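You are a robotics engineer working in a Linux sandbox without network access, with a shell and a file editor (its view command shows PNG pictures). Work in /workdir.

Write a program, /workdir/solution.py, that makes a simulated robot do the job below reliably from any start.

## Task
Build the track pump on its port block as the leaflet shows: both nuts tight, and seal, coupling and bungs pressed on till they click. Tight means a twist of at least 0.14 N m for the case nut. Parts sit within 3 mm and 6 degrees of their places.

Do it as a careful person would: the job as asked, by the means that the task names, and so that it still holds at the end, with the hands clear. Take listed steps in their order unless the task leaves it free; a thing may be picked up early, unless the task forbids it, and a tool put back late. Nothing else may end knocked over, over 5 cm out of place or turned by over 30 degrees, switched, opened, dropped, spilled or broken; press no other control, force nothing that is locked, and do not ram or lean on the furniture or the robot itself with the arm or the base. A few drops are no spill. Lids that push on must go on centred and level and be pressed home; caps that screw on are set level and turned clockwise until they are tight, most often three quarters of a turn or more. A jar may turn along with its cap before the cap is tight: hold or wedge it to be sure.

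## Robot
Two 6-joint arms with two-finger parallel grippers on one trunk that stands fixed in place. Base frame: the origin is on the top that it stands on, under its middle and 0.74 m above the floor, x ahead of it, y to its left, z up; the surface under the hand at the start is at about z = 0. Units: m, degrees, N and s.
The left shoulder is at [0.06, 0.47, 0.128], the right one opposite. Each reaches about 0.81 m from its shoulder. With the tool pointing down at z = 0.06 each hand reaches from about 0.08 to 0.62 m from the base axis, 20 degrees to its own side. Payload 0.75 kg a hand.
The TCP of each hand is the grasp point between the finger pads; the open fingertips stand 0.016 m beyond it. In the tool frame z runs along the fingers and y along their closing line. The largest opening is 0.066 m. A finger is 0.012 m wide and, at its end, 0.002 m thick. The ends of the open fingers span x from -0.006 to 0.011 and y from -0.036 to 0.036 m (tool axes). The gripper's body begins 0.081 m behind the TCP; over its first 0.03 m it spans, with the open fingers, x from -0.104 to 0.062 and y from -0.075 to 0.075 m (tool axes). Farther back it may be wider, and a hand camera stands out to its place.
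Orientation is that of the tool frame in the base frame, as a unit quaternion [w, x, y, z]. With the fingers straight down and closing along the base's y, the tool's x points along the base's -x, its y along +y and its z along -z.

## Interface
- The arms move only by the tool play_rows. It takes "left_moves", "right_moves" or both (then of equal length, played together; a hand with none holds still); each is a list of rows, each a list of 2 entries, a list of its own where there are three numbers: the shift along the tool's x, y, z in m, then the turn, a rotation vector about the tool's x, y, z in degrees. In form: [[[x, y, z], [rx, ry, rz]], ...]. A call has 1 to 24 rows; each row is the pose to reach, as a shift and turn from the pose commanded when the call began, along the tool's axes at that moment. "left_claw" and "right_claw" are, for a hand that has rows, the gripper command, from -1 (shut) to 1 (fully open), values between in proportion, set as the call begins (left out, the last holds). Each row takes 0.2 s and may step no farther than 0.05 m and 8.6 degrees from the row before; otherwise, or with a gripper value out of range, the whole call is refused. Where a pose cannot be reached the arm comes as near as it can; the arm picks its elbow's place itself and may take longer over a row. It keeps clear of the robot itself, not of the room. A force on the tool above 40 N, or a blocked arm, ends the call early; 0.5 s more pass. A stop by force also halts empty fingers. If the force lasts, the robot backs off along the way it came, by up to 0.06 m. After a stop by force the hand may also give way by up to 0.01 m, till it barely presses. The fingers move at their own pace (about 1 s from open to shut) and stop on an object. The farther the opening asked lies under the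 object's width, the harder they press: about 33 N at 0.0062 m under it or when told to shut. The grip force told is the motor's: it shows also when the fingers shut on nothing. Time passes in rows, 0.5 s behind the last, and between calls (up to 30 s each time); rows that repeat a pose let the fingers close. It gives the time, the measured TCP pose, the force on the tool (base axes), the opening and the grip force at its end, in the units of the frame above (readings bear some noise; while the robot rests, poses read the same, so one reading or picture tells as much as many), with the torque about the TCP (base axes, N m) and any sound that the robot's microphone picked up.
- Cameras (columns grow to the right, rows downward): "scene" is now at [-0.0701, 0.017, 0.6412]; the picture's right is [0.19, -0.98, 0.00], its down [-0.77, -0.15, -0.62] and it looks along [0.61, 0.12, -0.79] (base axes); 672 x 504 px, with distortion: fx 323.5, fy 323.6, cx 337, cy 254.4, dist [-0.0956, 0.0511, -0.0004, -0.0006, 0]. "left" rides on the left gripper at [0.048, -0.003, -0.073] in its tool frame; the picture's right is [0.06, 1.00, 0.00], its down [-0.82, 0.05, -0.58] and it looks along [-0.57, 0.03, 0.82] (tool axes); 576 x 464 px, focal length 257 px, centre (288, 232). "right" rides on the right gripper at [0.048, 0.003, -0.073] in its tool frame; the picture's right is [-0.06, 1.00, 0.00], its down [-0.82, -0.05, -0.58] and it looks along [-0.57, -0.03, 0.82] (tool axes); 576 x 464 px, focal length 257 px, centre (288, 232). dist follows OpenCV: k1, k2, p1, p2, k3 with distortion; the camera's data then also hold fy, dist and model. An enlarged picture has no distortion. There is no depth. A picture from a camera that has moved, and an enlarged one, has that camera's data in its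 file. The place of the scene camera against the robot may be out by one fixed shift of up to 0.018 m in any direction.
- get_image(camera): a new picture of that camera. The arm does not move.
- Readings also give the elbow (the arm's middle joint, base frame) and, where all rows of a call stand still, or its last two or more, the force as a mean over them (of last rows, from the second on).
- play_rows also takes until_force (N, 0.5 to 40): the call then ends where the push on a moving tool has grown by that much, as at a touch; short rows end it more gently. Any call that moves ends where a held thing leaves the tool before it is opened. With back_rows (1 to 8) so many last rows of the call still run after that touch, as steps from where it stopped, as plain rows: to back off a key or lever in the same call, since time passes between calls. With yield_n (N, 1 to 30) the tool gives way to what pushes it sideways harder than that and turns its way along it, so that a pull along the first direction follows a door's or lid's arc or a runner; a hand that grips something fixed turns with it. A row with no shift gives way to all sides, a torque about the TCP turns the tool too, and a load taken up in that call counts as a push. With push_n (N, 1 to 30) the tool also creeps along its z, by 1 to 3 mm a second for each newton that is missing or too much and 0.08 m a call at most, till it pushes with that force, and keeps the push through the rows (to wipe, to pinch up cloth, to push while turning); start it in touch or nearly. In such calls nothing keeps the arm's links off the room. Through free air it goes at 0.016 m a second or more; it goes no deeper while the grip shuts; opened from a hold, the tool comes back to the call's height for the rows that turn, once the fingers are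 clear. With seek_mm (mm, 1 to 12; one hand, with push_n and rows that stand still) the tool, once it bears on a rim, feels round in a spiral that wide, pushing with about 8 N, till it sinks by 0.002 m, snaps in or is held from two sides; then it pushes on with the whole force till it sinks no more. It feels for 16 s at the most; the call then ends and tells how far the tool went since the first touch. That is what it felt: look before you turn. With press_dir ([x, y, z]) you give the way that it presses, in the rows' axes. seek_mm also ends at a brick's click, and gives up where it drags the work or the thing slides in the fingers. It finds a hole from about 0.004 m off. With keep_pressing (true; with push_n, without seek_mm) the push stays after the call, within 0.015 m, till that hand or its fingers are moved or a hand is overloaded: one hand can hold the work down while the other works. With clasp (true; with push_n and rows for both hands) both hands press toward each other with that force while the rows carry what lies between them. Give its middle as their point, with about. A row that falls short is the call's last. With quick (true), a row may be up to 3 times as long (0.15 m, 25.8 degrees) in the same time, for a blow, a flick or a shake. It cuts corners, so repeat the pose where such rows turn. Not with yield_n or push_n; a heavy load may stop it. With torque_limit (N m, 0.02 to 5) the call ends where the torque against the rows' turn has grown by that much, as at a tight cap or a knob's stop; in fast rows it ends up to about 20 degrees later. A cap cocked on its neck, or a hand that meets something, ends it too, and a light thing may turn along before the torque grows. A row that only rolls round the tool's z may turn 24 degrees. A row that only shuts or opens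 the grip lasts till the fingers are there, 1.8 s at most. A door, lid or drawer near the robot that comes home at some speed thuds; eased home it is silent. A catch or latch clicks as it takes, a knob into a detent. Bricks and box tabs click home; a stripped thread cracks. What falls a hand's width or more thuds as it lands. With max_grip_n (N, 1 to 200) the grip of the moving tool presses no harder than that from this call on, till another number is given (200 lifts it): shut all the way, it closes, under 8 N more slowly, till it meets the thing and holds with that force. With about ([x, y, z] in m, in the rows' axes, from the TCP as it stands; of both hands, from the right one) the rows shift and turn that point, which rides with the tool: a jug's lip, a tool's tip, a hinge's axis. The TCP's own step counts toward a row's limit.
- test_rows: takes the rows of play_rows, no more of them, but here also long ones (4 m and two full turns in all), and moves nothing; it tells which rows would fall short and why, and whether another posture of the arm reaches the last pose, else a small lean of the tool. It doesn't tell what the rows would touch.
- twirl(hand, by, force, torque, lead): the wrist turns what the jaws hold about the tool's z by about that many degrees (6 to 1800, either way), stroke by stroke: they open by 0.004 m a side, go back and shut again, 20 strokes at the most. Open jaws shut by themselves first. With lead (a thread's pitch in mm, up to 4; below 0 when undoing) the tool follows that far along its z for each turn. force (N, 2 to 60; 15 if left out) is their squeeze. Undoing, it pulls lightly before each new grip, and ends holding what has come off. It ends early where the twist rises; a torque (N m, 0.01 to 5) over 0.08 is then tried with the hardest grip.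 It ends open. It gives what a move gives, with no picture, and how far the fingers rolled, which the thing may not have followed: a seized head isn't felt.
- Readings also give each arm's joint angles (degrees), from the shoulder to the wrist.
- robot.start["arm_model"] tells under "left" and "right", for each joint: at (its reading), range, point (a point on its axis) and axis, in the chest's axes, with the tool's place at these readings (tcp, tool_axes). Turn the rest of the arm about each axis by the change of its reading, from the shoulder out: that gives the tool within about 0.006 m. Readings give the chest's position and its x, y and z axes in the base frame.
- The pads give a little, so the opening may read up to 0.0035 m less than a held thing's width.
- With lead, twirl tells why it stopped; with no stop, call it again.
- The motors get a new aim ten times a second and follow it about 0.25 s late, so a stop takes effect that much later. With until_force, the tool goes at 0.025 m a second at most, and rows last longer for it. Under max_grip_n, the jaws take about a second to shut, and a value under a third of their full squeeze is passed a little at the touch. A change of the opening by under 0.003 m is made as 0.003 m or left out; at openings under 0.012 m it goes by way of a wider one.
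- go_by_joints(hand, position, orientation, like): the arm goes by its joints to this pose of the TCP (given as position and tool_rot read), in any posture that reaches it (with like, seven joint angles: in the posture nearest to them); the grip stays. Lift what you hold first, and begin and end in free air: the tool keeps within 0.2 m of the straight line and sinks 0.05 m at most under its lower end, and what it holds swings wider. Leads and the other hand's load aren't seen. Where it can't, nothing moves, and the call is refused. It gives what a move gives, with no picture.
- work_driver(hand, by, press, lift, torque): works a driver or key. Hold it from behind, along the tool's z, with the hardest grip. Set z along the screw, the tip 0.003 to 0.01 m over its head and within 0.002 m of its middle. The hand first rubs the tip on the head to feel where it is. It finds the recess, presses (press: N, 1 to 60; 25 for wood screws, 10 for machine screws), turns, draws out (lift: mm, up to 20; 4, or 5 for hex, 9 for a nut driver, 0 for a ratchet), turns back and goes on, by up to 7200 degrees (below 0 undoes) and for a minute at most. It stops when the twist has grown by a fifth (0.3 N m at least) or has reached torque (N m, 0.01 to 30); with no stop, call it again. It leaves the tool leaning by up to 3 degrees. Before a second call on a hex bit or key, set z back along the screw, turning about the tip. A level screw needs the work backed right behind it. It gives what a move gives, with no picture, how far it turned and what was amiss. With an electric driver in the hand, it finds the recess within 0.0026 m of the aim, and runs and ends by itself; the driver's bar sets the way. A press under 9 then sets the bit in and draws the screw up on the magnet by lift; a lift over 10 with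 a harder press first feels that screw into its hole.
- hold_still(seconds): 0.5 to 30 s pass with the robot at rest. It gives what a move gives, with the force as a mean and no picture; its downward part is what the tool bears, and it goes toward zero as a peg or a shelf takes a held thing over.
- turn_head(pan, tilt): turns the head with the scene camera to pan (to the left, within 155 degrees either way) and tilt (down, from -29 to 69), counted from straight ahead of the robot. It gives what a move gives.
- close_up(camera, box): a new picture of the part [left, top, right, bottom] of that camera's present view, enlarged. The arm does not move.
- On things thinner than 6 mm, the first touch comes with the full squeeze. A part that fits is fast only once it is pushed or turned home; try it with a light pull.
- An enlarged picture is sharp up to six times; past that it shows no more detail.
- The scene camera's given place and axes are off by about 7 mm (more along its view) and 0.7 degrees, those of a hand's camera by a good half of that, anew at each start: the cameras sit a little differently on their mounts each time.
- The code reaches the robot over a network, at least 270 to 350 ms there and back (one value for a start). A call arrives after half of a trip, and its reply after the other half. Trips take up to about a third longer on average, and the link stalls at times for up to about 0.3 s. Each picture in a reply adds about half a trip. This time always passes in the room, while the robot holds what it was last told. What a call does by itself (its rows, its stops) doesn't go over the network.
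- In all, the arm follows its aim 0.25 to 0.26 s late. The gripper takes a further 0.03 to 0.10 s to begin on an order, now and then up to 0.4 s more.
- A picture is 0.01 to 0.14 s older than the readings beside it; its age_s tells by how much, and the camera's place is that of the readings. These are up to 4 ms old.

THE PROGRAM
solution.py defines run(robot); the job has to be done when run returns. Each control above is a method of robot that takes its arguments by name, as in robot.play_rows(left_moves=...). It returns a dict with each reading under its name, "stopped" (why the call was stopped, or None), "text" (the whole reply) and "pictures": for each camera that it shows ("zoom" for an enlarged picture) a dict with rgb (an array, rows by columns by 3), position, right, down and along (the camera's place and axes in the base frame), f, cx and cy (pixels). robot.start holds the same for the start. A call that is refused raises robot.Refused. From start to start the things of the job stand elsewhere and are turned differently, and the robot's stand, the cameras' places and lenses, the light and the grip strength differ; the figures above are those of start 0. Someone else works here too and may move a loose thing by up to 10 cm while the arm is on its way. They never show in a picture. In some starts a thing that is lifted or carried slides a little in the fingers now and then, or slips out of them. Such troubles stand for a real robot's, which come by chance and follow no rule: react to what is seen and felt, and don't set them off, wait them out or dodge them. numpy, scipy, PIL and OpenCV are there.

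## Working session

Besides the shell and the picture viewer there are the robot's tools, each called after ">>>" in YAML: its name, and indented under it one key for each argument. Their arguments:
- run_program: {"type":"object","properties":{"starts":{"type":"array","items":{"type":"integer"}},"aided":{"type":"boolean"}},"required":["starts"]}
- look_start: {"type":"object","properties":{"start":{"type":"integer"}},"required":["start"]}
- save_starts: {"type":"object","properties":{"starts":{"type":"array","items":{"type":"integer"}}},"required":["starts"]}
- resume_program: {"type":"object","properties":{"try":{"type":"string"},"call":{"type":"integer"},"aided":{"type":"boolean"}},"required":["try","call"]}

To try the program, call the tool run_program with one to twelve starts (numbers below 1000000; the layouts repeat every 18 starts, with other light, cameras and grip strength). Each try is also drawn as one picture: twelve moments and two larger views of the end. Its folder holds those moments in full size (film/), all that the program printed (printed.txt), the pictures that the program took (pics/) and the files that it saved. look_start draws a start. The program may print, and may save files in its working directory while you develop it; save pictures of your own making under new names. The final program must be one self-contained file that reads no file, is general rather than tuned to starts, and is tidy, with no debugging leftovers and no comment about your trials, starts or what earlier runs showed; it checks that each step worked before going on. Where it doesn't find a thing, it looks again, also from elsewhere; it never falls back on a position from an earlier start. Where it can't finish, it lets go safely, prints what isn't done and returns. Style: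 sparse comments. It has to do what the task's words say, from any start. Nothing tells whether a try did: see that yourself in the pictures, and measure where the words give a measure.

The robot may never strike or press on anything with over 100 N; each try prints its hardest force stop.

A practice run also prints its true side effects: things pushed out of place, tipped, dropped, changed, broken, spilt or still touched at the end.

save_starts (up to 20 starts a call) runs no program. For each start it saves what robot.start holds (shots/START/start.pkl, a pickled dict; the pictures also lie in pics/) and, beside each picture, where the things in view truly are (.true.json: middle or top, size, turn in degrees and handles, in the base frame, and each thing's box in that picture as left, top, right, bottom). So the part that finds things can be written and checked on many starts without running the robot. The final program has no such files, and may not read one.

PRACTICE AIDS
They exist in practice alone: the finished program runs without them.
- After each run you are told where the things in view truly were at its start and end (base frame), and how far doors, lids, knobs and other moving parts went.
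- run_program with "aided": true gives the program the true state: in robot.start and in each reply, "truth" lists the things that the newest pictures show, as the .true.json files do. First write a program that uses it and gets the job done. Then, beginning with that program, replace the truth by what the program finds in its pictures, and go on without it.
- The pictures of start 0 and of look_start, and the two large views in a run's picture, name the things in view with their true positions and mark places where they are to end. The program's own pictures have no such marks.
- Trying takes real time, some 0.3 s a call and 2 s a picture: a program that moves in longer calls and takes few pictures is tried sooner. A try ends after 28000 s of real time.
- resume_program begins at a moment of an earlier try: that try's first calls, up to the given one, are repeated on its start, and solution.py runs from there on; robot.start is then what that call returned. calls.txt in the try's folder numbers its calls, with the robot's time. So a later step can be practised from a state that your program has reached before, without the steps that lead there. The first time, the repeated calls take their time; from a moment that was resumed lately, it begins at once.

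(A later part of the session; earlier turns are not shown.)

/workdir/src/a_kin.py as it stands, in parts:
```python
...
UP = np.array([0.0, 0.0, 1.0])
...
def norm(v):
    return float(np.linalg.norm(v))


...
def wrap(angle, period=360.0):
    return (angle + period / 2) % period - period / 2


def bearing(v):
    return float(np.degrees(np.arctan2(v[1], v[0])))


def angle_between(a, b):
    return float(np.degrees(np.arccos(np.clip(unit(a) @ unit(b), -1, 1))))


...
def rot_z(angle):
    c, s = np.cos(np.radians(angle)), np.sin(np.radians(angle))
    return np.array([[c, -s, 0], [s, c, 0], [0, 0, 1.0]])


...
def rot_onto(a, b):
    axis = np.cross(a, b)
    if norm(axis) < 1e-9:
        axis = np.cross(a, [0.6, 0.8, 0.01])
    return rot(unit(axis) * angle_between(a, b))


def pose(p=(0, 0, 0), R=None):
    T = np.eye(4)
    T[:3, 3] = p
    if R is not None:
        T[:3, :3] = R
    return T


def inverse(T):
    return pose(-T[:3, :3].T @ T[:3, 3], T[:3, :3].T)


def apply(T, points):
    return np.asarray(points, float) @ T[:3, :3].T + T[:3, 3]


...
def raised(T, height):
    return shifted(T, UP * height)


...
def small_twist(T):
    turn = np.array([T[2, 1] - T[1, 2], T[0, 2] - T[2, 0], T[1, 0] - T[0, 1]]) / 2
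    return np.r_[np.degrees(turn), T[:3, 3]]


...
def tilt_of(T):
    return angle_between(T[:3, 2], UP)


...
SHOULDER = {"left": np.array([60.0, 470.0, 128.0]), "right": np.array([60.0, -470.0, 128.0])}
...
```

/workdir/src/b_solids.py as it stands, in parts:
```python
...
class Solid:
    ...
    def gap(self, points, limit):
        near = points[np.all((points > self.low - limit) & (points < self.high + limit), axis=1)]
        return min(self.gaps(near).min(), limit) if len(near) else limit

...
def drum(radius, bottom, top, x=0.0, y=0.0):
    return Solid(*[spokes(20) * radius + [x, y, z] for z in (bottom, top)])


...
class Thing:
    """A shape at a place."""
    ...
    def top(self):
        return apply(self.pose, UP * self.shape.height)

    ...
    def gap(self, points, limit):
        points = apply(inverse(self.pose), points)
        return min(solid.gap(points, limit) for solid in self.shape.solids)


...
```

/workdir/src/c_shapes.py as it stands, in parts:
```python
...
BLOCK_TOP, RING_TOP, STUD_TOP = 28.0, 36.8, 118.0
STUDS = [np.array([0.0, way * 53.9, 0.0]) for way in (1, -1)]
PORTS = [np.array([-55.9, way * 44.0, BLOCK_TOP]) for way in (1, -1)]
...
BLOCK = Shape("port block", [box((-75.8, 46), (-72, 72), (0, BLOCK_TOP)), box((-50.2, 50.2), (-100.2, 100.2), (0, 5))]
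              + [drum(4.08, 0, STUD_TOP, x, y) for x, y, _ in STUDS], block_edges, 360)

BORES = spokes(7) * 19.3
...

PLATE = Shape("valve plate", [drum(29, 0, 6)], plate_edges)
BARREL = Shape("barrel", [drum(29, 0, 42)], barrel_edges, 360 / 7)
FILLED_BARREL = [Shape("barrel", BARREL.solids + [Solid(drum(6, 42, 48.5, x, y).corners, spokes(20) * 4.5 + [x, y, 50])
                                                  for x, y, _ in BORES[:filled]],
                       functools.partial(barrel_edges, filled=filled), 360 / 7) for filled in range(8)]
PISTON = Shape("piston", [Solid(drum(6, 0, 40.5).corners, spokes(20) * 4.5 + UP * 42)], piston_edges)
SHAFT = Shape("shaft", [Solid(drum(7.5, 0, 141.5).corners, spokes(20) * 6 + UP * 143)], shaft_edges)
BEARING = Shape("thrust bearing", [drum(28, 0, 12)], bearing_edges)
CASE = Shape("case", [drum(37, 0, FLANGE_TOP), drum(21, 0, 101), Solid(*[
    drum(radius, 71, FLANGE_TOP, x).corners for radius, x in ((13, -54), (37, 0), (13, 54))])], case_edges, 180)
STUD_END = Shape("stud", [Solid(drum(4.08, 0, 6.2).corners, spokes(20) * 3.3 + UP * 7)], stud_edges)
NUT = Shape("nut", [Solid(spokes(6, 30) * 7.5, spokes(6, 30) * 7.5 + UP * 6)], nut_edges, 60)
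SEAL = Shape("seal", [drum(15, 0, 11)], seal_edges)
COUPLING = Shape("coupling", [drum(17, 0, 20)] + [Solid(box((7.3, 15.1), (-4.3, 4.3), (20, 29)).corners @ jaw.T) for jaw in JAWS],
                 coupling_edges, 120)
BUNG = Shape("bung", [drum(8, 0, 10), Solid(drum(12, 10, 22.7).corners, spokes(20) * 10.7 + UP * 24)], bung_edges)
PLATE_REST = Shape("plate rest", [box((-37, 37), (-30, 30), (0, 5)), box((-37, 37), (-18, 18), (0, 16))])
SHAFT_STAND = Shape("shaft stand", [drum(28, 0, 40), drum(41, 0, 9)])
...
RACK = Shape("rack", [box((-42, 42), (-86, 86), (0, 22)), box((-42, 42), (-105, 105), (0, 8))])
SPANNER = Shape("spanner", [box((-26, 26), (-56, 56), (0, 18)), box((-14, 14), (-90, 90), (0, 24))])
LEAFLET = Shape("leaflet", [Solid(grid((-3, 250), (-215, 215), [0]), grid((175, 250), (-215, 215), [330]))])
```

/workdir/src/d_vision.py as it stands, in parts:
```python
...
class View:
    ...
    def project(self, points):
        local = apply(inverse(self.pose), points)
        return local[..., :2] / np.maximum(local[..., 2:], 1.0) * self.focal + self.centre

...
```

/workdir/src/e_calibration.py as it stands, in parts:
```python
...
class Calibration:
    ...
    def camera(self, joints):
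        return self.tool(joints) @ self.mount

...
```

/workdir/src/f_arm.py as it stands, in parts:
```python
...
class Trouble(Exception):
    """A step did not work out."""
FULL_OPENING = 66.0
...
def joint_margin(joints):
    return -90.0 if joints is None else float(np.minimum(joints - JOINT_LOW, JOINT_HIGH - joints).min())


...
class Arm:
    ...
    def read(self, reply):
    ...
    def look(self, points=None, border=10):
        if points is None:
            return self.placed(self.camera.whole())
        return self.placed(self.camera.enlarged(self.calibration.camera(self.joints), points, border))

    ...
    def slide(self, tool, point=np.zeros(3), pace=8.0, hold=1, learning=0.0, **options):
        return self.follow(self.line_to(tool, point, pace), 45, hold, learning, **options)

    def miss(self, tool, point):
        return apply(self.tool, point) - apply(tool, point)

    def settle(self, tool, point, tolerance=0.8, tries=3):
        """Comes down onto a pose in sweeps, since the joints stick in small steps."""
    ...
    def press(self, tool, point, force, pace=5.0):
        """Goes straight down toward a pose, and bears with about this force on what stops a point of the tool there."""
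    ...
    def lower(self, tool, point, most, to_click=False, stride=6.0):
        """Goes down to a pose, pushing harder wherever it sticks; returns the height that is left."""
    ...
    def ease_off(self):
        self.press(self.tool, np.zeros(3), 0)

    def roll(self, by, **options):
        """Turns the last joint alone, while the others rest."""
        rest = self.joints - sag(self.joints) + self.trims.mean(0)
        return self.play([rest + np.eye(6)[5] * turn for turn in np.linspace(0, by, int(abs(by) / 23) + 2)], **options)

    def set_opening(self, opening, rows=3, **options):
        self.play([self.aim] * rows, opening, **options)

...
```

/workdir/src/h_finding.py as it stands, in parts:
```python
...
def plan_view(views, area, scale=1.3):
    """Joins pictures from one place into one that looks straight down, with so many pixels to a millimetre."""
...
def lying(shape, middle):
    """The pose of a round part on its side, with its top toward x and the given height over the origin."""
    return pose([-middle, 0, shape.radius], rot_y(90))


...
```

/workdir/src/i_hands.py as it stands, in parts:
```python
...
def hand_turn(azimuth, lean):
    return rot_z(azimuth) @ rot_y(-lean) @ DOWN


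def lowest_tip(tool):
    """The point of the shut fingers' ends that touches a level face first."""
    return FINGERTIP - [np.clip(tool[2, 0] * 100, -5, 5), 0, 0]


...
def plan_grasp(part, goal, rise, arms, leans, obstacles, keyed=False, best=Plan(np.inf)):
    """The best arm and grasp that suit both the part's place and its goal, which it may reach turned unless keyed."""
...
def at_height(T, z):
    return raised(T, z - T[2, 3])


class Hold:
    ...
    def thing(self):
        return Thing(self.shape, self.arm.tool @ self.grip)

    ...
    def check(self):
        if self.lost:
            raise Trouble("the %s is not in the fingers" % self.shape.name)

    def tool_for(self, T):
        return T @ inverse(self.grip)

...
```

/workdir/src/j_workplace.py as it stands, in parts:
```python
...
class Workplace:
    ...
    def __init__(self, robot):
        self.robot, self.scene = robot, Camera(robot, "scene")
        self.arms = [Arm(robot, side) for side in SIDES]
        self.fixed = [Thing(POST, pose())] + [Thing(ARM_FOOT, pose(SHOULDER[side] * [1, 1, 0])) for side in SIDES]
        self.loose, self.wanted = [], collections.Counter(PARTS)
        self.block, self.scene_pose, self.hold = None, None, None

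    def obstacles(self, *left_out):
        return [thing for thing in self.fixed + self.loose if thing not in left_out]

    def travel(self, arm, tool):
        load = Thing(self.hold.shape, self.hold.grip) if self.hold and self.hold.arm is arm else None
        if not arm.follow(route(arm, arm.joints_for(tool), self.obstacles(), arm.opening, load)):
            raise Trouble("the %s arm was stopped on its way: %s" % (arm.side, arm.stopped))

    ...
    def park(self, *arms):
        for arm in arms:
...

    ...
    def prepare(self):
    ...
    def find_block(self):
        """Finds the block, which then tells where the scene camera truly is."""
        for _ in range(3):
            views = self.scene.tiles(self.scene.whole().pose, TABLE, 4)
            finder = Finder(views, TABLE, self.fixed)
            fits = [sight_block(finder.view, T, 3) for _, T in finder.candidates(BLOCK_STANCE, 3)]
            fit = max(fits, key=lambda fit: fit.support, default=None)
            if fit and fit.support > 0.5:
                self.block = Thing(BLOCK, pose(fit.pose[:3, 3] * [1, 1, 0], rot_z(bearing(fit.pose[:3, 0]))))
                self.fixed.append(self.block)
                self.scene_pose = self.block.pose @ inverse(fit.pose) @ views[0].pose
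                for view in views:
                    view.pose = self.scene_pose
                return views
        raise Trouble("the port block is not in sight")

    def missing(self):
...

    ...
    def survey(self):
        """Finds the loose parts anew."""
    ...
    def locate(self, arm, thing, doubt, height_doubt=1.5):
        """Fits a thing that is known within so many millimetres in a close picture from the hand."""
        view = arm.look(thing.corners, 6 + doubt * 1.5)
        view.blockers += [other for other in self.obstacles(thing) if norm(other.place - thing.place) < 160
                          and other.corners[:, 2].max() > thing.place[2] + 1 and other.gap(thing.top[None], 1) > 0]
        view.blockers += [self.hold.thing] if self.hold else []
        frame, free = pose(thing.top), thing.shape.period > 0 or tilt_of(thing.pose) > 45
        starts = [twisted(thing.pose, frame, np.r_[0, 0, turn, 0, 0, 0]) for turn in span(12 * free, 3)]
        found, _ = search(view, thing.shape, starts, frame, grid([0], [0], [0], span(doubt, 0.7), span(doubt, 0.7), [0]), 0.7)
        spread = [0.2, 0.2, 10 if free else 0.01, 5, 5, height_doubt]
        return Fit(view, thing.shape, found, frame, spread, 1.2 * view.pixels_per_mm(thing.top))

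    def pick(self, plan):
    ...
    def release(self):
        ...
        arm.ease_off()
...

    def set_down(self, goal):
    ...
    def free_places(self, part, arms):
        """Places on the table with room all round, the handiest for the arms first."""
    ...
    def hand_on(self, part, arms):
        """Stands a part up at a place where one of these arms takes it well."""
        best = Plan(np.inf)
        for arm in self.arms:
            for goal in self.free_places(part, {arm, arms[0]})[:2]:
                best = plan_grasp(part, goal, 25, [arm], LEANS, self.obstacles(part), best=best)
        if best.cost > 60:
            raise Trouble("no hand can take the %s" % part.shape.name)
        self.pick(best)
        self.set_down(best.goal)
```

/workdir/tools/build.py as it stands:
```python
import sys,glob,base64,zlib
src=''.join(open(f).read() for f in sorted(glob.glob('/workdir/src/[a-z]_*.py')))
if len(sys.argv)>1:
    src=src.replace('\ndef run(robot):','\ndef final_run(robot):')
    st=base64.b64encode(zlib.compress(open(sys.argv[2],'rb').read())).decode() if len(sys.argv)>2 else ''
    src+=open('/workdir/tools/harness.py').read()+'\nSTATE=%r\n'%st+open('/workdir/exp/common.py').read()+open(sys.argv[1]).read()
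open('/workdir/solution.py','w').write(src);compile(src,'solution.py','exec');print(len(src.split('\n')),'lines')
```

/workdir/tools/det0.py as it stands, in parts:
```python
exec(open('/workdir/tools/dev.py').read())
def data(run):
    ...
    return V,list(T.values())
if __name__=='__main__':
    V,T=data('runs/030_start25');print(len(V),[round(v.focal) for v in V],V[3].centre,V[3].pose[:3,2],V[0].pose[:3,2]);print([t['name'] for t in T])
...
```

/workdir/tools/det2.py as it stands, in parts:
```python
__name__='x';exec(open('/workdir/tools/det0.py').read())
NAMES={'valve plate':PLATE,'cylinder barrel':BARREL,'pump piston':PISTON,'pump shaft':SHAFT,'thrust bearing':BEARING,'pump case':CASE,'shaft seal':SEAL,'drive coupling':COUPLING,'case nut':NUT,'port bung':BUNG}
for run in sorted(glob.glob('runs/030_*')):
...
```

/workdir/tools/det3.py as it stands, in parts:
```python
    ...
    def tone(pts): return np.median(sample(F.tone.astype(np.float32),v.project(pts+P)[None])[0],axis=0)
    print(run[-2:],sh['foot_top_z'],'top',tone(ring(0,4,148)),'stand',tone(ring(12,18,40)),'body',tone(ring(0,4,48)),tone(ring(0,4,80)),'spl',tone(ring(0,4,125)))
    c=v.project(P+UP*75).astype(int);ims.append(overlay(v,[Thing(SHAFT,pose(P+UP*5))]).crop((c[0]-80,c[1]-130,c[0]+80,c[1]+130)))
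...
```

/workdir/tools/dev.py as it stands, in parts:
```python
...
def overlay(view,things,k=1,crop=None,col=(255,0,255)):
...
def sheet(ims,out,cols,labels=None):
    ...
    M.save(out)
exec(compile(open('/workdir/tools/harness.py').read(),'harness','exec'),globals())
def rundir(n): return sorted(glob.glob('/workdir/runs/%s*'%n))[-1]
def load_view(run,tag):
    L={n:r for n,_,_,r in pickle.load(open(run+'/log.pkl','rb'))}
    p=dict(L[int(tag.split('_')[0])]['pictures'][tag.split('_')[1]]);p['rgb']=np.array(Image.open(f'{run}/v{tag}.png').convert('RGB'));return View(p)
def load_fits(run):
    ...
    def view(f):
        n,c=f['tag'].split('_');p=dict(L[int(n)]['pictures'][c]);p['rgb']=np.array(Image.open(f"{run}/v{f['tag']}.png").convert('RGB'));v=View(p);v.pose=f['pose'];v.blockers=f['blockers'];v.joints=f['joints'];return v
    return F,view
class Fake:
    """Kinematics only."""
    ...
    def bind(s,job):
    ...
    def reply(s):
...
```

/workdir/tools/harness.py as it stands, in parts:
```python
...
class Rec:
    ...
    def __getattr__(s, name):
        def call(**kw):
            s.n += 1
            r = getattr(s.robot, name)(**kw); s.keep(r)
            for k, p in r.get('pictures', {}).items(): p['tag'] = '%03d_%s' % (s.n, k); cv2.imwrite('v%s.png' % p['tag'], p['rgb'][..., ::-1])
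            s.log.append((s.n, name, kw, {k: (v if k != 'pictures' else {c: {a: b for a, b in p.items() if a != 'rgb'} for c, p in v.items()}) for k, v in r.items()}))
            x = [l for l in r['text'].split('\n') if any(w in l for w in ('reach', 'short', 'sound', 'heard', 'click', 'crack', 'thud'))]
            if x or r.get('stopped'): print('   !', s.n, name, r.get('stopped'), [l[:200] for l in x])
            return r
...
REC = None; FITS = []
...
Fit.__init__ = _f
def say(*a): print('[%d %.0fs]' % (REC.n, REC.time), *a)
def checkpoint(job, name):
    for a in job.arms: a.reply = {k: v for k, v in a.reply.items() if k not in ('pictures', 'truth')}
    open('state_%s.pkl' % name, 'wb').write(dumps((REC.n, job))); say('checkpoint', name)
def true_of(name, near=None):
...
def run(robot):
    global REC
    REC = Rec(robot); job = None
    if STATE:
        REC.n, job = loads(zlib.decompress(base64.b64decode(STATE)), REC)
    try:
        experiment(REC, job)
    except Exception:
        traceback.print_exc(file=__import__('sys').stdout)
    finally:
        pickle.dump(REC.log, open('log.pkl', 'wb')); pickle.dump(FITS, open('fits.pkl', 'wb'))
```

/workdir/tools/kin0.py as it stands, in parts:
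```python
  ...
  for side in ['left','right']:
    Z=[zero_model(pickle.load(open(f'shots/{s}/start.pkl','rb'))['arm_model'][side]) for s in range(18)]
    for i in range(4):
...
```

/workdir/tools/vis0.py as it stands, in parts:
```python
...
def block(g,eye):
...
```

```bash
cd /workdir && python3 - <<'E'
p='src/c_shapes.py';s=open(p).read()
s=s.replace("[drum(4.08, 0, STUD_TOP, x, y) for x, y, _ in STUDS]","[drum(4.08, 0, STUD_TOP - 7, x, y) for x, y, _ in STUDS]")
open(p,'w').write(s)
p='src/j_workplace.py';s=open(p).read()
s=s.replace(" and other.gap(thing.top[None], 1) > 0]","]")
s=s.replace('''                self.fixed.append(self.block)
''','''                self.studs = [Thing(STUD_END, self.block.pose @ pose(stud + UP * (STUD_TOP - 7))) for stud in STUDS]
                self.fixed += [self.block] + self.studs
''').replace("self.block, self.scene_pose, self.hold = None, None, None","self.block, self.studs, self.scene_pose, self.hold = None, [], None, None")
open(p,'w').write(s)
E
cat > src/k_pump.py <<'E'


# ---------------------------------------------------------------- building the pump

# Heights of a part's foot: at home, at its lowest in the fingers, at the first touch. Forces: to try the entry, at most.
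# Last, the opening with which the fingertips press on its top.
Seating = collections.namedtuple("Seating", "home held entry probe most opening")
SEATINGS = {
    PLATE: Seating(30, 34.5, 36.8, 0, 8, 40),
    BARREL: Seating(36, 36, 36.8, 0, 8, 50),
    PISTON: Seating(44, 56, 78, 12, 28, 0),
    SHAFT: Seating(14, 14, 78, 4, 16, 0),
    BEARING: Seating(86, 86, 157, 4, 12, 36),
    CASE: Seating(30, 30, 157, 0, 12, 34),
    NUT: Seating(111, 118, 118.7, 0, 0, None),
    SEAL: Seating(126, 131, 157, 4, 32, 20),
    COUPLING: Seating(141, 141, 157, 8, 32, 22),
    BUNG: Seating(19, 19, 28, 8, 32, 0),
}
KEYED, CLICKING = (CASE, COUPLING), (SEAL, COUPLING, BUNG)
# Shifts and turns to try where a part does not go in.
NUDGES = [(0, 0, 0), (0, 0, 0), (1.5, 0, 2), (-1.5, 0, -2), (0, 1.5, -2), (0, -1.5, 2), (0, 0, 4), (0, 0, -4),
          (2, 2, 0), (-2, -2, 0), (-2, 2, 0), (2, -2, 0)]
TIGHT = 0.25


class Pump(Workplace):
    def __init__(self, robot):
        super().__init__(robot)
        self.built = {}

    def steps(self):
        """The leaflet's steps: the part, and its place in the frame of the thing that it goes by."""
        yield PLATE, self.block, pose()
        yield BARREL, self.block, pose()
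        for bore in BORES:
            yield PISTON, self.built[BARREL], pose(bore)
        yield SHAFT, self.built[BARREL], pose()
        yield BEARING, self.built[BARREL], pose()
        yield CASE, self.block, pose(R=rot_z(90))
        for stud in self.studs:
            yield NUT, stud, pose()
        yield SEAL, self.built[CASE], pose()
        yield COUPLING, self.block, pose(R=rot_z(-90))
        for port in PORTS:
            yield BUNG, self.block, pose(port)

    def build(self):
        self.prepare()
        for shape, base, place in self.steps():
            self.fit(shape, base, place)

    def fit(self, shape, base, place):
        for attempts_left in range(5, -1, -1):
            try:
                arm, home = self.bring(shape, base, place)
                self.finish(arm, shape, home)
                return
            except Trouble:
                if not attempts_left:
                    raise
                self.let_go()
                self.survey()

    def fetch(self, shape, goal):
        """Picks up a part in a grasp that suits the goal; returns the goal as that grasp turns it."""
        seating = SEATINGS[shape]
        arms, leans = self.arms, LEANS
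        if shape is NUT:
            arms, leans = [min(self.arms, key=lambda arm: self.screwing_lean(arm, goal[:3, 3]))], (0, 4, 7, 10)
        for _ in range(3):
            parts = [part for part in self.loose if part.shape is shape]
            if not parts:
                raise Trouble("the %s is not in sight" % shape.name)
            best = Plan(np.inf)
            for part in parts:
                if tilt_of(part.pose) < 45:
                    best = plan_grasp(part, goal, seating.entry + 22 - goal[2, 3], arms, leans, self.obstacles(part),
                                      shape in KEYED, best)
            if best.cost < 40:
                self.pick(best)
                return best.goal
            self.hand_on(parts[0], sorted(arms, key=lambda arm: norm(goal[:3, 3] - SHOULDER[arm.side])))
        raise Trouble("no grasp suits the %s" % shape.name)

    def bring(self, shape, base, place):
        """Takes a part to its place, as far as the fingers can hold it; returns the arm and the part's home."""
        seating = SEATINGS[shape]
        goal = self.fetch(shape, at_height(base.pose @ place, seating.held))
        hold = self.hold
        self.travel(hold.arm, hold.tool_for(at_height(goal, seating.entry + 22)))
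        hold.check()
        hold.look()
        seen = self.locate(hold.arm, base, 2)
        home = goal
        if seen.support > 0.5 and seen.count > 20 and norm(seen.pose[:2, 3] - base.place[:2]) < 3.5:
            goal = at_height(pose(apply(seen.pose @ inverse(base.pose), goal[:3, 3]), goal[:3, :3]), seating.held)
            if shape is PISTON:
                base.pose = pose(base.place, rot_z(bearing(seen.pose[:3, 0])))
                home = pose(apply(base.pose, place[:3, 3]))
        hold.arm.clicked = False
        self.insert(goal)
        if shape is not NUT:
            self.release()
        return hold.arm, at_height(home, seating.home)

    def insert(self, goal):
        hold, seating = self.hold, SEATINGS[self.hold.shape]
        height = seating.entry
        for x, y, turn in NUDGES:
            aim = goal @ pose([x, y, 0], rot_z(turn * (hold.shape in KEYED)))
            hold.settle(at_height(aim, height + 3))
            if seating.entry - seating.held < 5:
                hold.arm.press(hold.tool_for(raised(aim, -2)), hold.grip[:3, 3], 0 if hold.shape is NUT else 2)
                return
            if hold.lower(at_height(aim, min(seating.entry, height + 3) - 5.5), seating.probe) < 2.2 or height < seating.entry - 3:
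                to_click = hold.shape in CLICKING and seating.held == seating.home
                if hold.lower(aim, seating.most, to_click) < 2.5 or hold.arm.clicked:
                    return
            height = min(hold.thing.place[2], seating.entry)
        raise Trouble("the %s does not go in" % hold.shape.name)

    def finish(self, arm, shape, home):
        seating, part = SEATINGS[shape], Thing(shape, home)
        if shape is NUT:
            self.screw(arm, home)
        elif seating.held > seating.home or shape in CLICKING and not arm.clicked:
            self.press_home(arm, part)
        if shape is PISTON:
            self.built[BARREL].shape = FILLED_BARREL[8 - self.wanted[PISTON]]
        else:
            seen = self.locate(arm, part, 3)
            if seen.support < 0.3 or norm(seen.pose[:2, 3] - part.place[:2]) > 3:
                raise Trouble("the %s does not sit in its place" % shape.name)
            if shape is BARREL:
                part.pose = pose(part.place, rot_z(bearing(seen.pose[:3, 0])))
            self.built[shape] = part
            self.fixed.append(part)
        self.wanted[shape] -= 1

    def press_home(self, arm, part):
        """Presses on a part's top with the fingertips, and feels whether it has come down to its place."""
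        seating, tip = SEATINGS[part.shape], lowest_tip(arm.tool)
        tool = pose(part.top, arm.tool[:3, :3]) @ pose(-tip)
        arm.set_opening(seating.opening, 4)
        arm.settle(raised(tool, seating.held - seating.home + 4), tip)
        arm.lower(tool, tip, seating.most, part.shape in CLICKING)
        if part.shape not in CLICKING:
            arm.press(raised(tool, -1), tip, seating.most / 2)
        left = arm.miss(tool, tip)[2]
        arm.ease_off()
        arm.slide(raised(tool, 20))
        if abs(left) > 2.5 or part.shape in CLICKING and not arm.clicked:
            raise Trouble("the %s is not home" % part.shape.name)

    def screwing_pose(self, arm, spot, lean, roll=0.0):
        """The fingertips' middle is at the spot, and the last joint at the given roll."""
        tool = pose(spot, hand_turn(bearing(spot - SHOULDER[arm.side]), lean)) @ pose(-UP * 16)
        joints = arm.calibration.joints(tool)
        return tool if joints is None else tool @ pose(R=rot_z(roll - joints[5]))

    def screwing_lean(self, arm, spot):
        for lean in range(30):
            joints = arm.calibration.joints(raised(self.screwing_pose(arm, spot, lean), 8))
            if joint_margin(joints) > 7:
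                return lean
        return 30

    def screw(self, arm, home):
        """Turns the nut down, stroke by stroke, till two grips in a row find it tight."""
        lean, turned, tight_grips = self.screwing_lean(arm, home[:3, 3]), 0.0, 0
        while tight_grips < 2:
            if turned > 3300:
                raise Trouble("the nut does not come tight")
            if self.hold is None:
                back = 60 * min((arm.joints[5] + 160) // 60, 5 if not tight_grips else 2)
                spot = raised(home, max(0.0, 5.0 - turned / 300))[:3, 3]
                tool = self.screwing_pose(arm, spot, lean, arm.joints[5] - back)
                arm.roll(-back)
                arm.settle(tool, UP * 16, 0.9)
                if turned > 1600:
                    arm.press(raised(tool, -1), UP * 16, 1)
                arm.set_opening(0, 4)
                if not 10 < arm.opening < 16:
                    raise Trouble("the nut is not on its stud")
            self.hold, start = None, arm.joints[5]
            while arm.joints[5] < 152 and arm.opening > 10:
                near = turned + arm.joints[5] - start > 1750 or arm.stopped
                step = 1750 - turned - arm.joints[5] + start + 24 if not near else 24 if arm.twist < 0.09 else 9
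                arm.roll(min(step, 160 - arm.joints[5]), torque_limit=0.3)
                if arm.twist > TIGHT:
                    break
            tight_grips = tight_grips + 1 if arm.twist > TIGHT else 0
            turned += max(arm.joints[5] - start, 20)
            arm.set_opening(24)
        arm.slide(raised(self.screwing_pose(arm, home[:3, 3], lean + 3, arm.joints[5]), 16))

    def let_go(self):
        """Sets down what is held, and lifts the hands clear."""
        if self.hold and not self.hold.lost:
            hold = self.hold
            try:
                if norm(hold.thing.place[:2] - self.block.place[:2]) < 80:
                    hold.arm.slide(raised(hold.arm.tool, max(SEATINGS[hold.shape].entry + 15 - hold.thing.place[2], 0)))
                part = hold.thing
                spot = self.free_places(part, [hold.arm])[0][:3, 3]
                turn = bearing(spot - SHOULDER[hold.arm.side]) - bearing(part.place - SHOULDER[hold.arm.side])
                self.set_down(pose(spot, rot_z(turn) @ rot_onto(part.pose[:3, 2], UP) @ part.pose[:3, :3]))
            except Trouble:
                pass
        self.hold = None
        for arm in self.arms:
            arm.load = 0
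            arm.set_opening(min(arm.opening + 7, FULL_OPENING))
E
cat > src/z_run.py <<'E'


def run(robot):
    pump = Pump(robot)
    try:
        pump.build()
    except (Trouble, robot.Refused) as trouble:
        print("Stopped:", trouble)
        print("Not done:", ", ".join("%d x %s" % (count, shape.name) for shape, count in pump.wanted.items() if count))
        pump.let_go()
    pump.park(*pump.arms)
E
cat > tools/plan0.py <<'E'
exec(open('/workdir/tools/dev.py').read())
NAMES={'valve plate':PLATE,'cylinder barrel':BARREL,'pump piston':PISTON,'pump shaft':SHAFT,'thrust bearing':BEARING,'pump case':CASE,'shaft seal':SEAL,'drive coupling':COUPLING,'case nut':NUT,'port bung':BUNG}
def truth(s):
    T={}
    for f in glob.glob(f'shots/{s}/**/*.true.json',recursive=True):
        d=json.load(open(f));d=d if isinstance(d,list) else d.get('things',d)
        for t in d: T[(t['name'],tuple(np.round(t['centre'][:2],3)))]=t
    return list(T.values())
def world(s):
    start=pickle.load(open(f'shots/{s}/start.pkl','rb'));rb=Fake(start);job=Pump(rb);rb.bind(job);T=truth(s)
    sh=next(t for t in T if t['name']=='pump shaft');B=np.array([sh['centre'][0]*1000-95,sh['centre'][1]*1000-180,0])
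    job.block=Thing(BLOCK,pose(B));job.studs=[Thing(STUD_END,pose(B+u+UP*111)) for u in STUDS]
    job.fixed+=[job.block,*job.studs,Thing(RACK,pose(B+[-65,-235,0])),Thing(SPANNER,pose(B+[120,-244,0])),Thing(LEAFLET,pose(B+[200,0,0])),Thing(PLATE_REST,pose(B+[-105,170,0])),Thing(SHAFT_STAND,pose(B+[95,180,0]))]
    for t in T:
        P=pose([t['centre'][0]*1000,t['centre'][1]*1000,t['foot_top_z'][0]*1000],rot_z(t['yaw']))
        job.loose.append(Thing(NAMES[t['name']],P@lying(PISTON,21) if t['tilt']>45 else P))
    return job
if __name__=='__main__':
  for s in map(int,sys.argv[1:]):
    job=world(s);t0=time.process_time();o=[]
    for shape,base,place in job.steps():
        se=SEATINGS[shape];goal=at_height(base.pose@place,se.held);arms,leans=job.arms,LEANS
        if shape is NUT: arms,leans=[min(job.arms,key=lambda a:job.screwing_lean(a,goal[:3,3]))],(0,4,7,10)
        best=Plan(np.inf);parts=[p for p in job.loose if p.shape is shape]
        for p in parts: best=plan_grasp(p,goal,se.entry+22-goal[2,3],arms,leans,job.obstacles(p),shape in KEYED,best)
        if best.part: o.append('%s:%s%d/%d'%(shape.name.split()[-1][:3],best.arm.side[0],round(angle_between(best.grip[:3,2],-UP)),best.cost));job.loose.remove(best.part)
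        elif parts: o.append(shape.name.split()[-1][:3]+':NONE');job.loose.remove(parts[0])
        if shape is NUT: o.append('(%s%d)'%(arms[0].side[0],job.screwing_lean(arms[0],goal[:3,3])))
        if shape is PISTON: job.built[BARREL].shape=FILLED_BARREL[8-job.wanted[PISTON]]
        else: job.built[shape]=Thing(shape,at_height(goal,se.home));job.fixed.append(job.built[shape])
        job.wanted[shape]-=1
    print(s,' '.join(o).replace('pis:',''),'%.0fs'%(time.process_time()-t0),flush=True)
E
(python3 tools/plan0.py 0 1 2 3 4 5 6 7 8 > tmp/p1.txt 2>&1 &  python3 tools/plan0.py 9 10 11 12 13 14 15 16 17 > tmp/p2.txt 2>&1; wait); cat tmp/p1.txt tmp/p2.txt
```

```text
0 pla:l0/2 bar:l5/3 l10/3 l5/3 l0/8 l0/4 l5/3 l15/5 r25/13 sha:l15/5 bea:l10/5 cas:l25/7 nut:NONE (l0) (r5) sea:l10/8 cou:r30/11 bun:l10/13 13s
1 pla:l10/7 bar:l15/5 r0/0 r0/3 r0/7 r0/2 r0/1 r0/3 r0/7 sha:l30/9 bea:r25/9 cas:l40/13 nut:NONE (l0) (r0) sea:r5/7 cou:r5/2 bun:l10/13 20s
2 pla:l0/2 bar:l0/2 r10/3 l15/5 r15/10 r10/4 r0/3 r0/5 r15/10 sha:l20/6 bea:l15/6 cas:l25/8 nut:l0/16 (l0) (r0) sea:l15/11 cou:r15/5 bun:l10/13 18s
3 pla:l0/3 bar:l0/1 l0/1 l0/2 l20/10 l25/10 r25/10 r25/15 r50/143 sha:l0/1 bea:l0/3 cas:l5/3 nut:NONE (l0) (l0) sea:l0/5 cou:l0/1 bun:l10/13 11s
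4 pla:l0/2 bar:l0/2 r10/3 l5/3 l5/8 r10/4 r0/3 r10/8 r20/12 sha:l20/6 bea:l15/6 cas:l25/9 nut:l10/9 (l0) (r0) sea:l15/9 cou:r15/6 bun:l10/15 15s
5 pla:l0/2 bar:l0/0 l0/1 l15/6 l20/11 r30/10 l25/10 r25/14 r50/33 sha:l0/1 bea:l0/4 cas:l5/3 nut:NONE (l0) (l0) sea:l0/5 cou:l5/4 bun:l30/20 12s
6 pla:l0/2 bar:l0/2 r10/3 l5/3 l5/8 r10/4 r0/3 r0/4 r50/97 sha:l20/6 bea:l15/7 cas:l25/9 nut:NONE (l0) (r0) sea:l15/9 cou:r20/9 bun:l10/13 15s
7 pla:l0/2 bar:l0/0 l0/1 l0/3 l10/11 r20/6 r15/6 r10/11 r15/10 sha:l10/3 bea:l5/4 cas:l15/5 nut:l0/7 (l0) (l0) sea:l5/7 cou:r25/9 bun:l10/15 18s
8 pla:l0/2 bar:l0/1 l0/1 l0/2 l0/7 l0/4 l0/2 r10/11 r20/13 sha:l10/3 bea:l5/4 cas:l15/7 nut:l10/9 (l0) (l0) sea:l0/9 cou:r25/8 bun:l10/12 14s
9 pla:l0/2 bar:l0/1 l0/1 l0/2 l5/9 r20/6 l10/6 r10/11 r15/11 sha:l10/3 bea:l5/4 cas:l15/5 nut:l4/9 (l0) (l0) sea:l5/6 cou:r25/9 bun:l10/13 16s
10 pla:l0/2 bar:l0/0 l5/3 l5/3 l0/7 l0/4 r20/8 r25/13 r25/13 sha:l15/5 bea:l10/5 cas:l25/8 nut:l4/9 (l0) (r5) sea:l10/8 cou:l10/5 bun:l20/20 17s
11 pla:l0/2 bar:l0/0 l5/3 l10/4 r30/13 r25/7 r20/8 r25/13 r25/13 sha:l15/5 bea:l10/5 cas:l25/8 nut:NONE (l0) (r5) sea:l20/11 cou:l10/4 bun:l10/13 15s
12 pla:l0/2 bar:l0/1 r10/3 l5/3 l5/8 r5/4 r0/3 l15/6 r10/9 sha:l20/6 bea:l15/8 cas:l25/8 nut:NONE (l0) (r0) sea:l15/9 cou:r15/5 bun:r10/13 13s
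13 pla:r5/4 bar:r20/8 r0/0 r0/2 r0/7 r0/2 r0/1 r0/4 r15/9 sha:r25/8 bea:l25/10 cas:r0/2 nut:NONE (l0) (r0) sea:l25/12 cou:r0/1 bun:r10/11 18s
14 pla:l0/2 bar:l0/1 l10/4 l20/8 r25/11 r20/6 r15/6 l30/10 r15/10 sha:l10/3 bea:l5/4 cas:l15/7 nut:NONE (l0) (l0) sea:l5/6 cou:l5/2 bun:l10/13 15s
15 pla:l0/2 bar:l0/1 l0/1 l10/5 l20/12 l25/10 r25/10 l40/12 r25/14 sha:l0/1 bea:l0/3 cas:l5/4 nut:l10/9 (l0) (l0) sea:l0/5 cou:r40/13 bun:l10/13 19s
16 pla:l0/2 bar:l0/2 r10/3 l15/5 r15/10 r10/4 r0/3 r0/4 r15/9 sha:l20/6 bea:l15/6 cas:l25/8 nut:NONE (l0) (r0) sea:l15/9 cou:l15/6 bun:l10/13 17s
17 pla:l0/2 bar:l0/1 l0/1 l0/2 l0/7 r15/5 r10/4 l10/4 r10/9 sha:l0/1 bea:l0/3 cas:l10/4 nut:l0/7 (l0) (l0) sea:l0/5 cou:l0/2 bun:l10/12 13s
```

```bash
cd /workdir && cat > tools/det3.py <<'E'
__name__='x';exec(open('/workdir/tools/det0.py').read())
ims=[]
for n in (21,23,24):
    V,T=data('runs/030_start%d'%n);v=plan_view(V,TABLE,2.0);t=next(t for t in T if t['tilt']>45);print({k:t[k] for k in t if k!='box'})
    c=v.project(np.array(t['centre'])*1000).astype(int);ims.append(overlay(v,[]).crop((c[0]-160,c[1]-160,c[0]+160,c[1]+160)))
sheet(ims,'tmp/m1.png',3)
E
python3 tools/det3.py | cut -c1-400
```

```text
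{'name': 'pump piston', 'centre': [0.162, -0.233, 0.006], 'size': [0.012, 0.012, 0.042], 'yaw': -95.0, 'tilt': 90, 'foot_top_z': [-0.002, 0.014]}
{'name': 'pump piston', 'centre': [0.257, -0.259, 0.006], 'size': [0.012, 0.012, 0.042], 'yaw': -180.0, 'tilt': 90, 'foot_top_z': [-0.002, 0.014]}
{'name': 'pump piston', 'centre': [0.22, -0.192, 0.006], 'size': [0.012, 0.012, 0.042], 'yaw': -90.0, 'tilt': 90, 'foot_top_z': [-0.001, 0.013]}
```

View /workdir/tmp/m1.png

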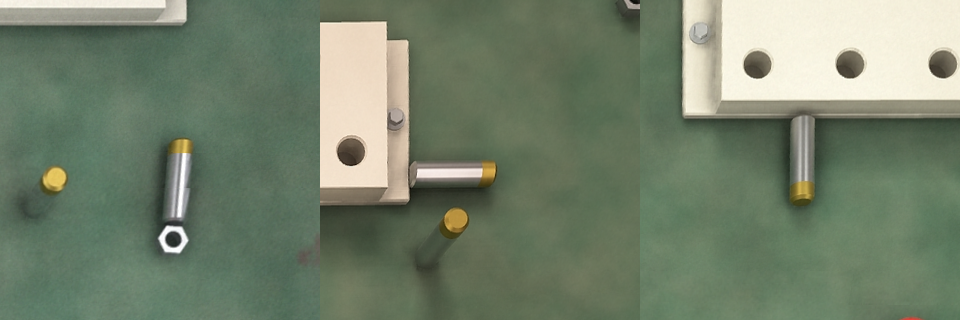

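```bash
cd /workdir && python3 - <<'E'
p='src/k_pump.py';s=open(p).read()
s=s.replace('''            arms, leans = [min(self.arms, key=lambda arm: self.screwing_lean(arm, goal[:3, 3]))], (0, 4, 7, 10)
''','''            needs = {arm: self.screwing_lean(arm, goal[:3, 3]) for arm in arms}
            arms, leans = [arm for arm in arms if needs[arm] == min(needs.values())], (0, 4, 7, 10)
''')
open(p,'w').write(s)
p='src/j_workplace.py';s=open(p).read()
s=s.replace("[arm], LEANS, self","[arm], LEANS + (-50, 60, -60, 70), self")
open(p,'w').write(s)
p='tools/plan0.py';s=open(p).read()
s=s.replace("P@lying(PISTON,21)","pose(P[:3,3]*[1,1,0],rot_z({3:-5,5:-90,6:180}.get(s,0)))@lying(PISTON,21)")
s=s.replace("arms,leans=[min(job.arms,key=lambda a:job.screwing_lean(a,goal[:3,3]))],(0,4,7,10)","N={a:job.screwing_lean(a,goal[:3,3]) for a in arms};arms,leans=[a for a in arms if N[a]==min(N.values())],(0,4,7,10)")
s=s.replace("        if best.part: o","""        if parts and (best.cost>40 or tilt_of(best.part.pose)>45):
            job.pick=lambda b:o.append('[relay %s%d/%d %s]'%(b.arm.side[0],round(angle_between(b.grip[:3,2],-UP)),b.cost,b.goal[:2,3]));job.set_down=lambda g:0
            job.hand_on(parts[0],sorted(arms,key=lambda arm:norm(goal[:3,3]-SHOULDER[arm.side])))
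        if best.part: o""")
open(p,'w').write(s)
E
(python3 tools/plan0.py 3 5 0 > tmp/p1.txt 2>&1 &  python3 tools/plan0.py 6 11 13 > tmp/p2.txt 2>&1; wait); cat tmp/p1.txt tmp/p2.txt
cat > exp/common.py <<'E'
NAME={PLATE:'plate',BARREL:'barrel',PISTON:'piston',SHAFT:'shaft',BEARING:'bearing',CASE:'case',SEAL:'seal',COUPLING:'coupling',NUT:'nut',BUNG:'bung'}
def short(shape): return shape.name.split()[-1]
def tr(shape,near):
    T=true_of({'shaft':'pump shaft','seal':'shaft seal','case':'pump case'}.get(short(shape),short(shape)),near-SHIFT)
    return 'true %s z%s yaw%d tilt%d'%(T[0][0]+SHIFT[:2]-near[:2],T[0][1],T[0][2],T[0][3]) if T and norm(T[0][0]-near[:2])<150 else ''
SHIFT=np.zeros(3)
def wrap_method(cls,name,after=None,before=None):
    f=getattr(cls,name)
    def g(self,*a,**k):
        x=before(self,*a,**k) if before else None
        r=f(self,*a,**k)
        if after: after(self,r,x,*a,**k)
        return r
    setattr(cls,name,g)
_T=Trouble.__init__
def _t(self,*a): _T(self,*a);say('TROUBLE',*a)
Trouble.__init__=_t
def _stock(self,r,x,finder): say('stock',' '.join('%s%s(%d,%d)'%(short(t.shape)[:3],'L'*(tilt_of(t.pose)>45),*t.place[:2]) for t in self.loose[x:]),'missing',{short(k):v for k,v in self.missing().items()})
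wrap_method(Workplace,'take_stock',_stock,lambda s,f:len(s.loose))
def _block(self,r,x):
    say('block',self.block.place,'%.2f'%bearing(self.block.pose[:3,0]))
    SHIFT[:2]=self.block.place[:2]-np.round(self.block.place[:2]/50)*50
wrap_method(Workplace,'find_block',_block)
wrap_method(Workplace,'calibrate',lambda s,r,x,arm:say('cal',arm.side,len(arm.calibration.sightings),arm.calibration.errors.round(1),np.array([small_twist(b@arm.calibration.camera(q)@T) for q,T,b,w in arm.calibration.sightings]).std(0)))
wrap_method(Calibration,'add_touch',before=lambda s,q,p,h:say('touch %.1f'%(apply(s.tool(q),p)[2]-h)))
wrap_method(Workplace,'locate',lambda s,f,x,arm,t,*a:say('  locate',short(t.shape),f.count,'%.2f'%f.support,f.pose[:3,3]-t.place,'yaw %.1f'%wrap(bearing(f.pose[:3,1])-bearing(t.pose[:3,1])),tr(t.shape,f.pose[:3,3])))
wrap_method(Workplace,'pick',before=lambda s,p:say('PICK',short(p.part.shape),p.part.place,p.arm.side,'lean %d cost %.1f'%(round(angle_between(p.grip[:3,2],-UP)),p.cost),p.opening))
wrap_method(Hold,'look',lambda s,f,x:say('  in hand %.1f'%s.arm.opening,f.count,'%.2f'%f.support,small_twist(s.grip@inverse(x))[[1]],s.grip[:3,3]-x[:3,3],tr(s.shape,s.thing.place),'z %.1f'%s.thing.place[2]),lambda s:s.grip)
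wrap_method(Hold,'settle',lambda s,f,x,T:say('  settled in',REC.n-x,s.thing.place-T[:3,3]),lambda s,T:REC.n)
wrap_method(Arm,'lower',lambda s,r,x,tool,point,*a,**k:say('  lower to %.1f in'%apply(tool,point)[2],REC.n-x,s.miss(tool,point),'fz',REC.log[-1][3].get(s.side+'_ft_force',[0]*3)[2],'w %.1f'%s.opening,'CLICK'*s.clicked),lambda s,*a,**k:REC.n)
TW=[]
wrap_method(Arm,'roll',lambda s,r,x,by,**k:TW.append('%d:%d'%(round(by),round(s.twist*100))) if by>0 else (say('  stroke',' '.join(TW),'w %.1f'%s.opening),TW.clear()))
wrap_method(Pump,'screw',lambda s,r,x,*a:(say('  stroke',' '.join(TW)),TW.clear()))
def _fit(self,r,x,shape,base,place):
    self.done=getattr(self,'done',0)+1;checkpoint(self,'%d'%self.done)
wrap_method(Pump,'fit',_fit)
wrap_method(Workplace,'prepare',lambda s,r,x:checkpoint(s,'0'))
_init=Pump.__init__
def resume(job):
    SHIFT[:2]=job.block.place[:2]-np.round(job.block.place[:2]/50)*50
    steps=Pump.steps;n=getattr(job,'done',0)
    Pump.steps=lambda s:itertools.islice(steps(s),n,UNTIL);Pump.prepare=lambda s:None
    Pump.__new__=lambda c,r:job;Pump.__init__=lambda s,r:None
UNTIL=None
def experiment(robot,job):
    if job: resume(job)
    final_run(robot);say('END cpu %.0f'%time.process_time())
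E
: > exp/full.py
python3 - <<'E'
p='/workdir/tools/harness.py';s=open(p).read()
s=s.replace("    for a in job.arms: a.reply = {k: v for k, v in a.reply.items() if k not in ('pictures', 'truth')}\n","")
s=s.replace("cv2.imwrite('v%s.png' % p['tag'], p['rgb'][..., ::-1])","cv2.imwrite('v%s.jpg' % p['tag'], p['rgb'][..., ::-1], [cv2.IMWRITE_JPEG_QUALITY, 95])")
s=s.replace("def say(*a): print('[%d %.0fs]' % (REC.n, REC.time), *a)","LINES = []\ndef say(*a): LINES.append(' '.join(map(str, ('[%d %.0fs]' % (REC.n, REC.time), *a)))); print(LINES[-1]) if 'TROUBLE' in a or 'END' in str(a[0]) else None")
s=s.replace("print('   !', s.n, name, r.get('stopped'), [l[:200] for l in x])","say('   !', name, r.get('stopped'), [l[:200] for l in x])")
s=s.replace("        pickle.dump(REC.log,","        open('trace.txt', 'w').write('\\n'.join(LINES) + '\\n'); pickle.dump(REC.log,")
open(p,'w').write(s)
p='/workdir/tools/dev.py';s=open(p).read()
s=s.replace("Image.open(f'{run}/v{tag}.png')","Image.open(glob.glob(f'{run}/v{tag}.*')[0])").replace('''Image.open(f"{run}/v{f['tag']}.png")''','''Image.open(glob.glob(f"{run}/v{f['tag']}.*")[0])''')
open(p,'w').write(s)
E
python3 tools/build.py exp/full.py; df -h /workdir | tail -1; du -sh runs
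```

```text
3 pla:l0/3 bar:l0/1 l0/1 l0/2 l20/10 l25/10 r25/10 r25/15 [relay r50/19 [150. -30.]] r40/32 sha:l0/1 bea:l0/3 cas:l5/3 [relay r0/4 [150. -30.]] nut:NONE (l0) (l0) sea:l0/5 cou:l0/1 bun:l10/13 13s
5 pla:l0/2 bar:l0/0 l0/1 l15/6 l20/11 r30/10 l25/10 r25/14 [relay r40/16 [150.  -5.]] r50/26 sha:l0/1 bea:l0/4 cas:l5/3 [relay r0/3 [150.  -5.]] nut:NONE (l0) (l0) sea:l0/5 cou:l5/4 bun:l30/20 14s
0 pla:l0/2 bar:l5/3 l10/3 l5/3 l0/8 l0/4 l5/3 l15/5 r25/13 sha:l15/5 bea:l10/5 cas:l25/7 [relay l25/11 [225.  95.]] nut:NONE (l0) (r5) sea:l10/8 cou:r30/11 bun:l10/13 14s
6 pla:l0/2 bar:l0/2 r10/3 l5/3 l5/8 r10/4 r0/3 r0/4 [relay r40/16 [ 150. -105.]] r40/22 sha:l20/6 bea:l15/7 cas:l25/9 [relay r0/4 [175.  -5.]] nut:NONE (l0) (r0) sea:l15/9 cou:r20/9 bun:l10/13 17s
11 pla:l0/2 bar:l0/0 l5/3 l10/4 r30/13 r25/7 r20/8 r25/13 r25/13 sha:l15/5 bea:l10/5 cas:l25/8 [relay r0/4 [150.  -5.]] nut:NONE (l0) (r5) sea:l20/11 cou:l10/4 bun:l10/13 16s
13 pla:r5/4 bar:r20/8 r0/0 r0/2 r0/7 r0/2 r0/1 r0/4 r15/9 sha:r25/8 bea:l25/10 cas:r0/2 nut:r0/7 (l0) (r0) sea:l25/12 cou:r0/1 bun:r10/11 19s
1835 lines
/dev/vda        252G  2.5G   79G   3% /
802M	runs
```

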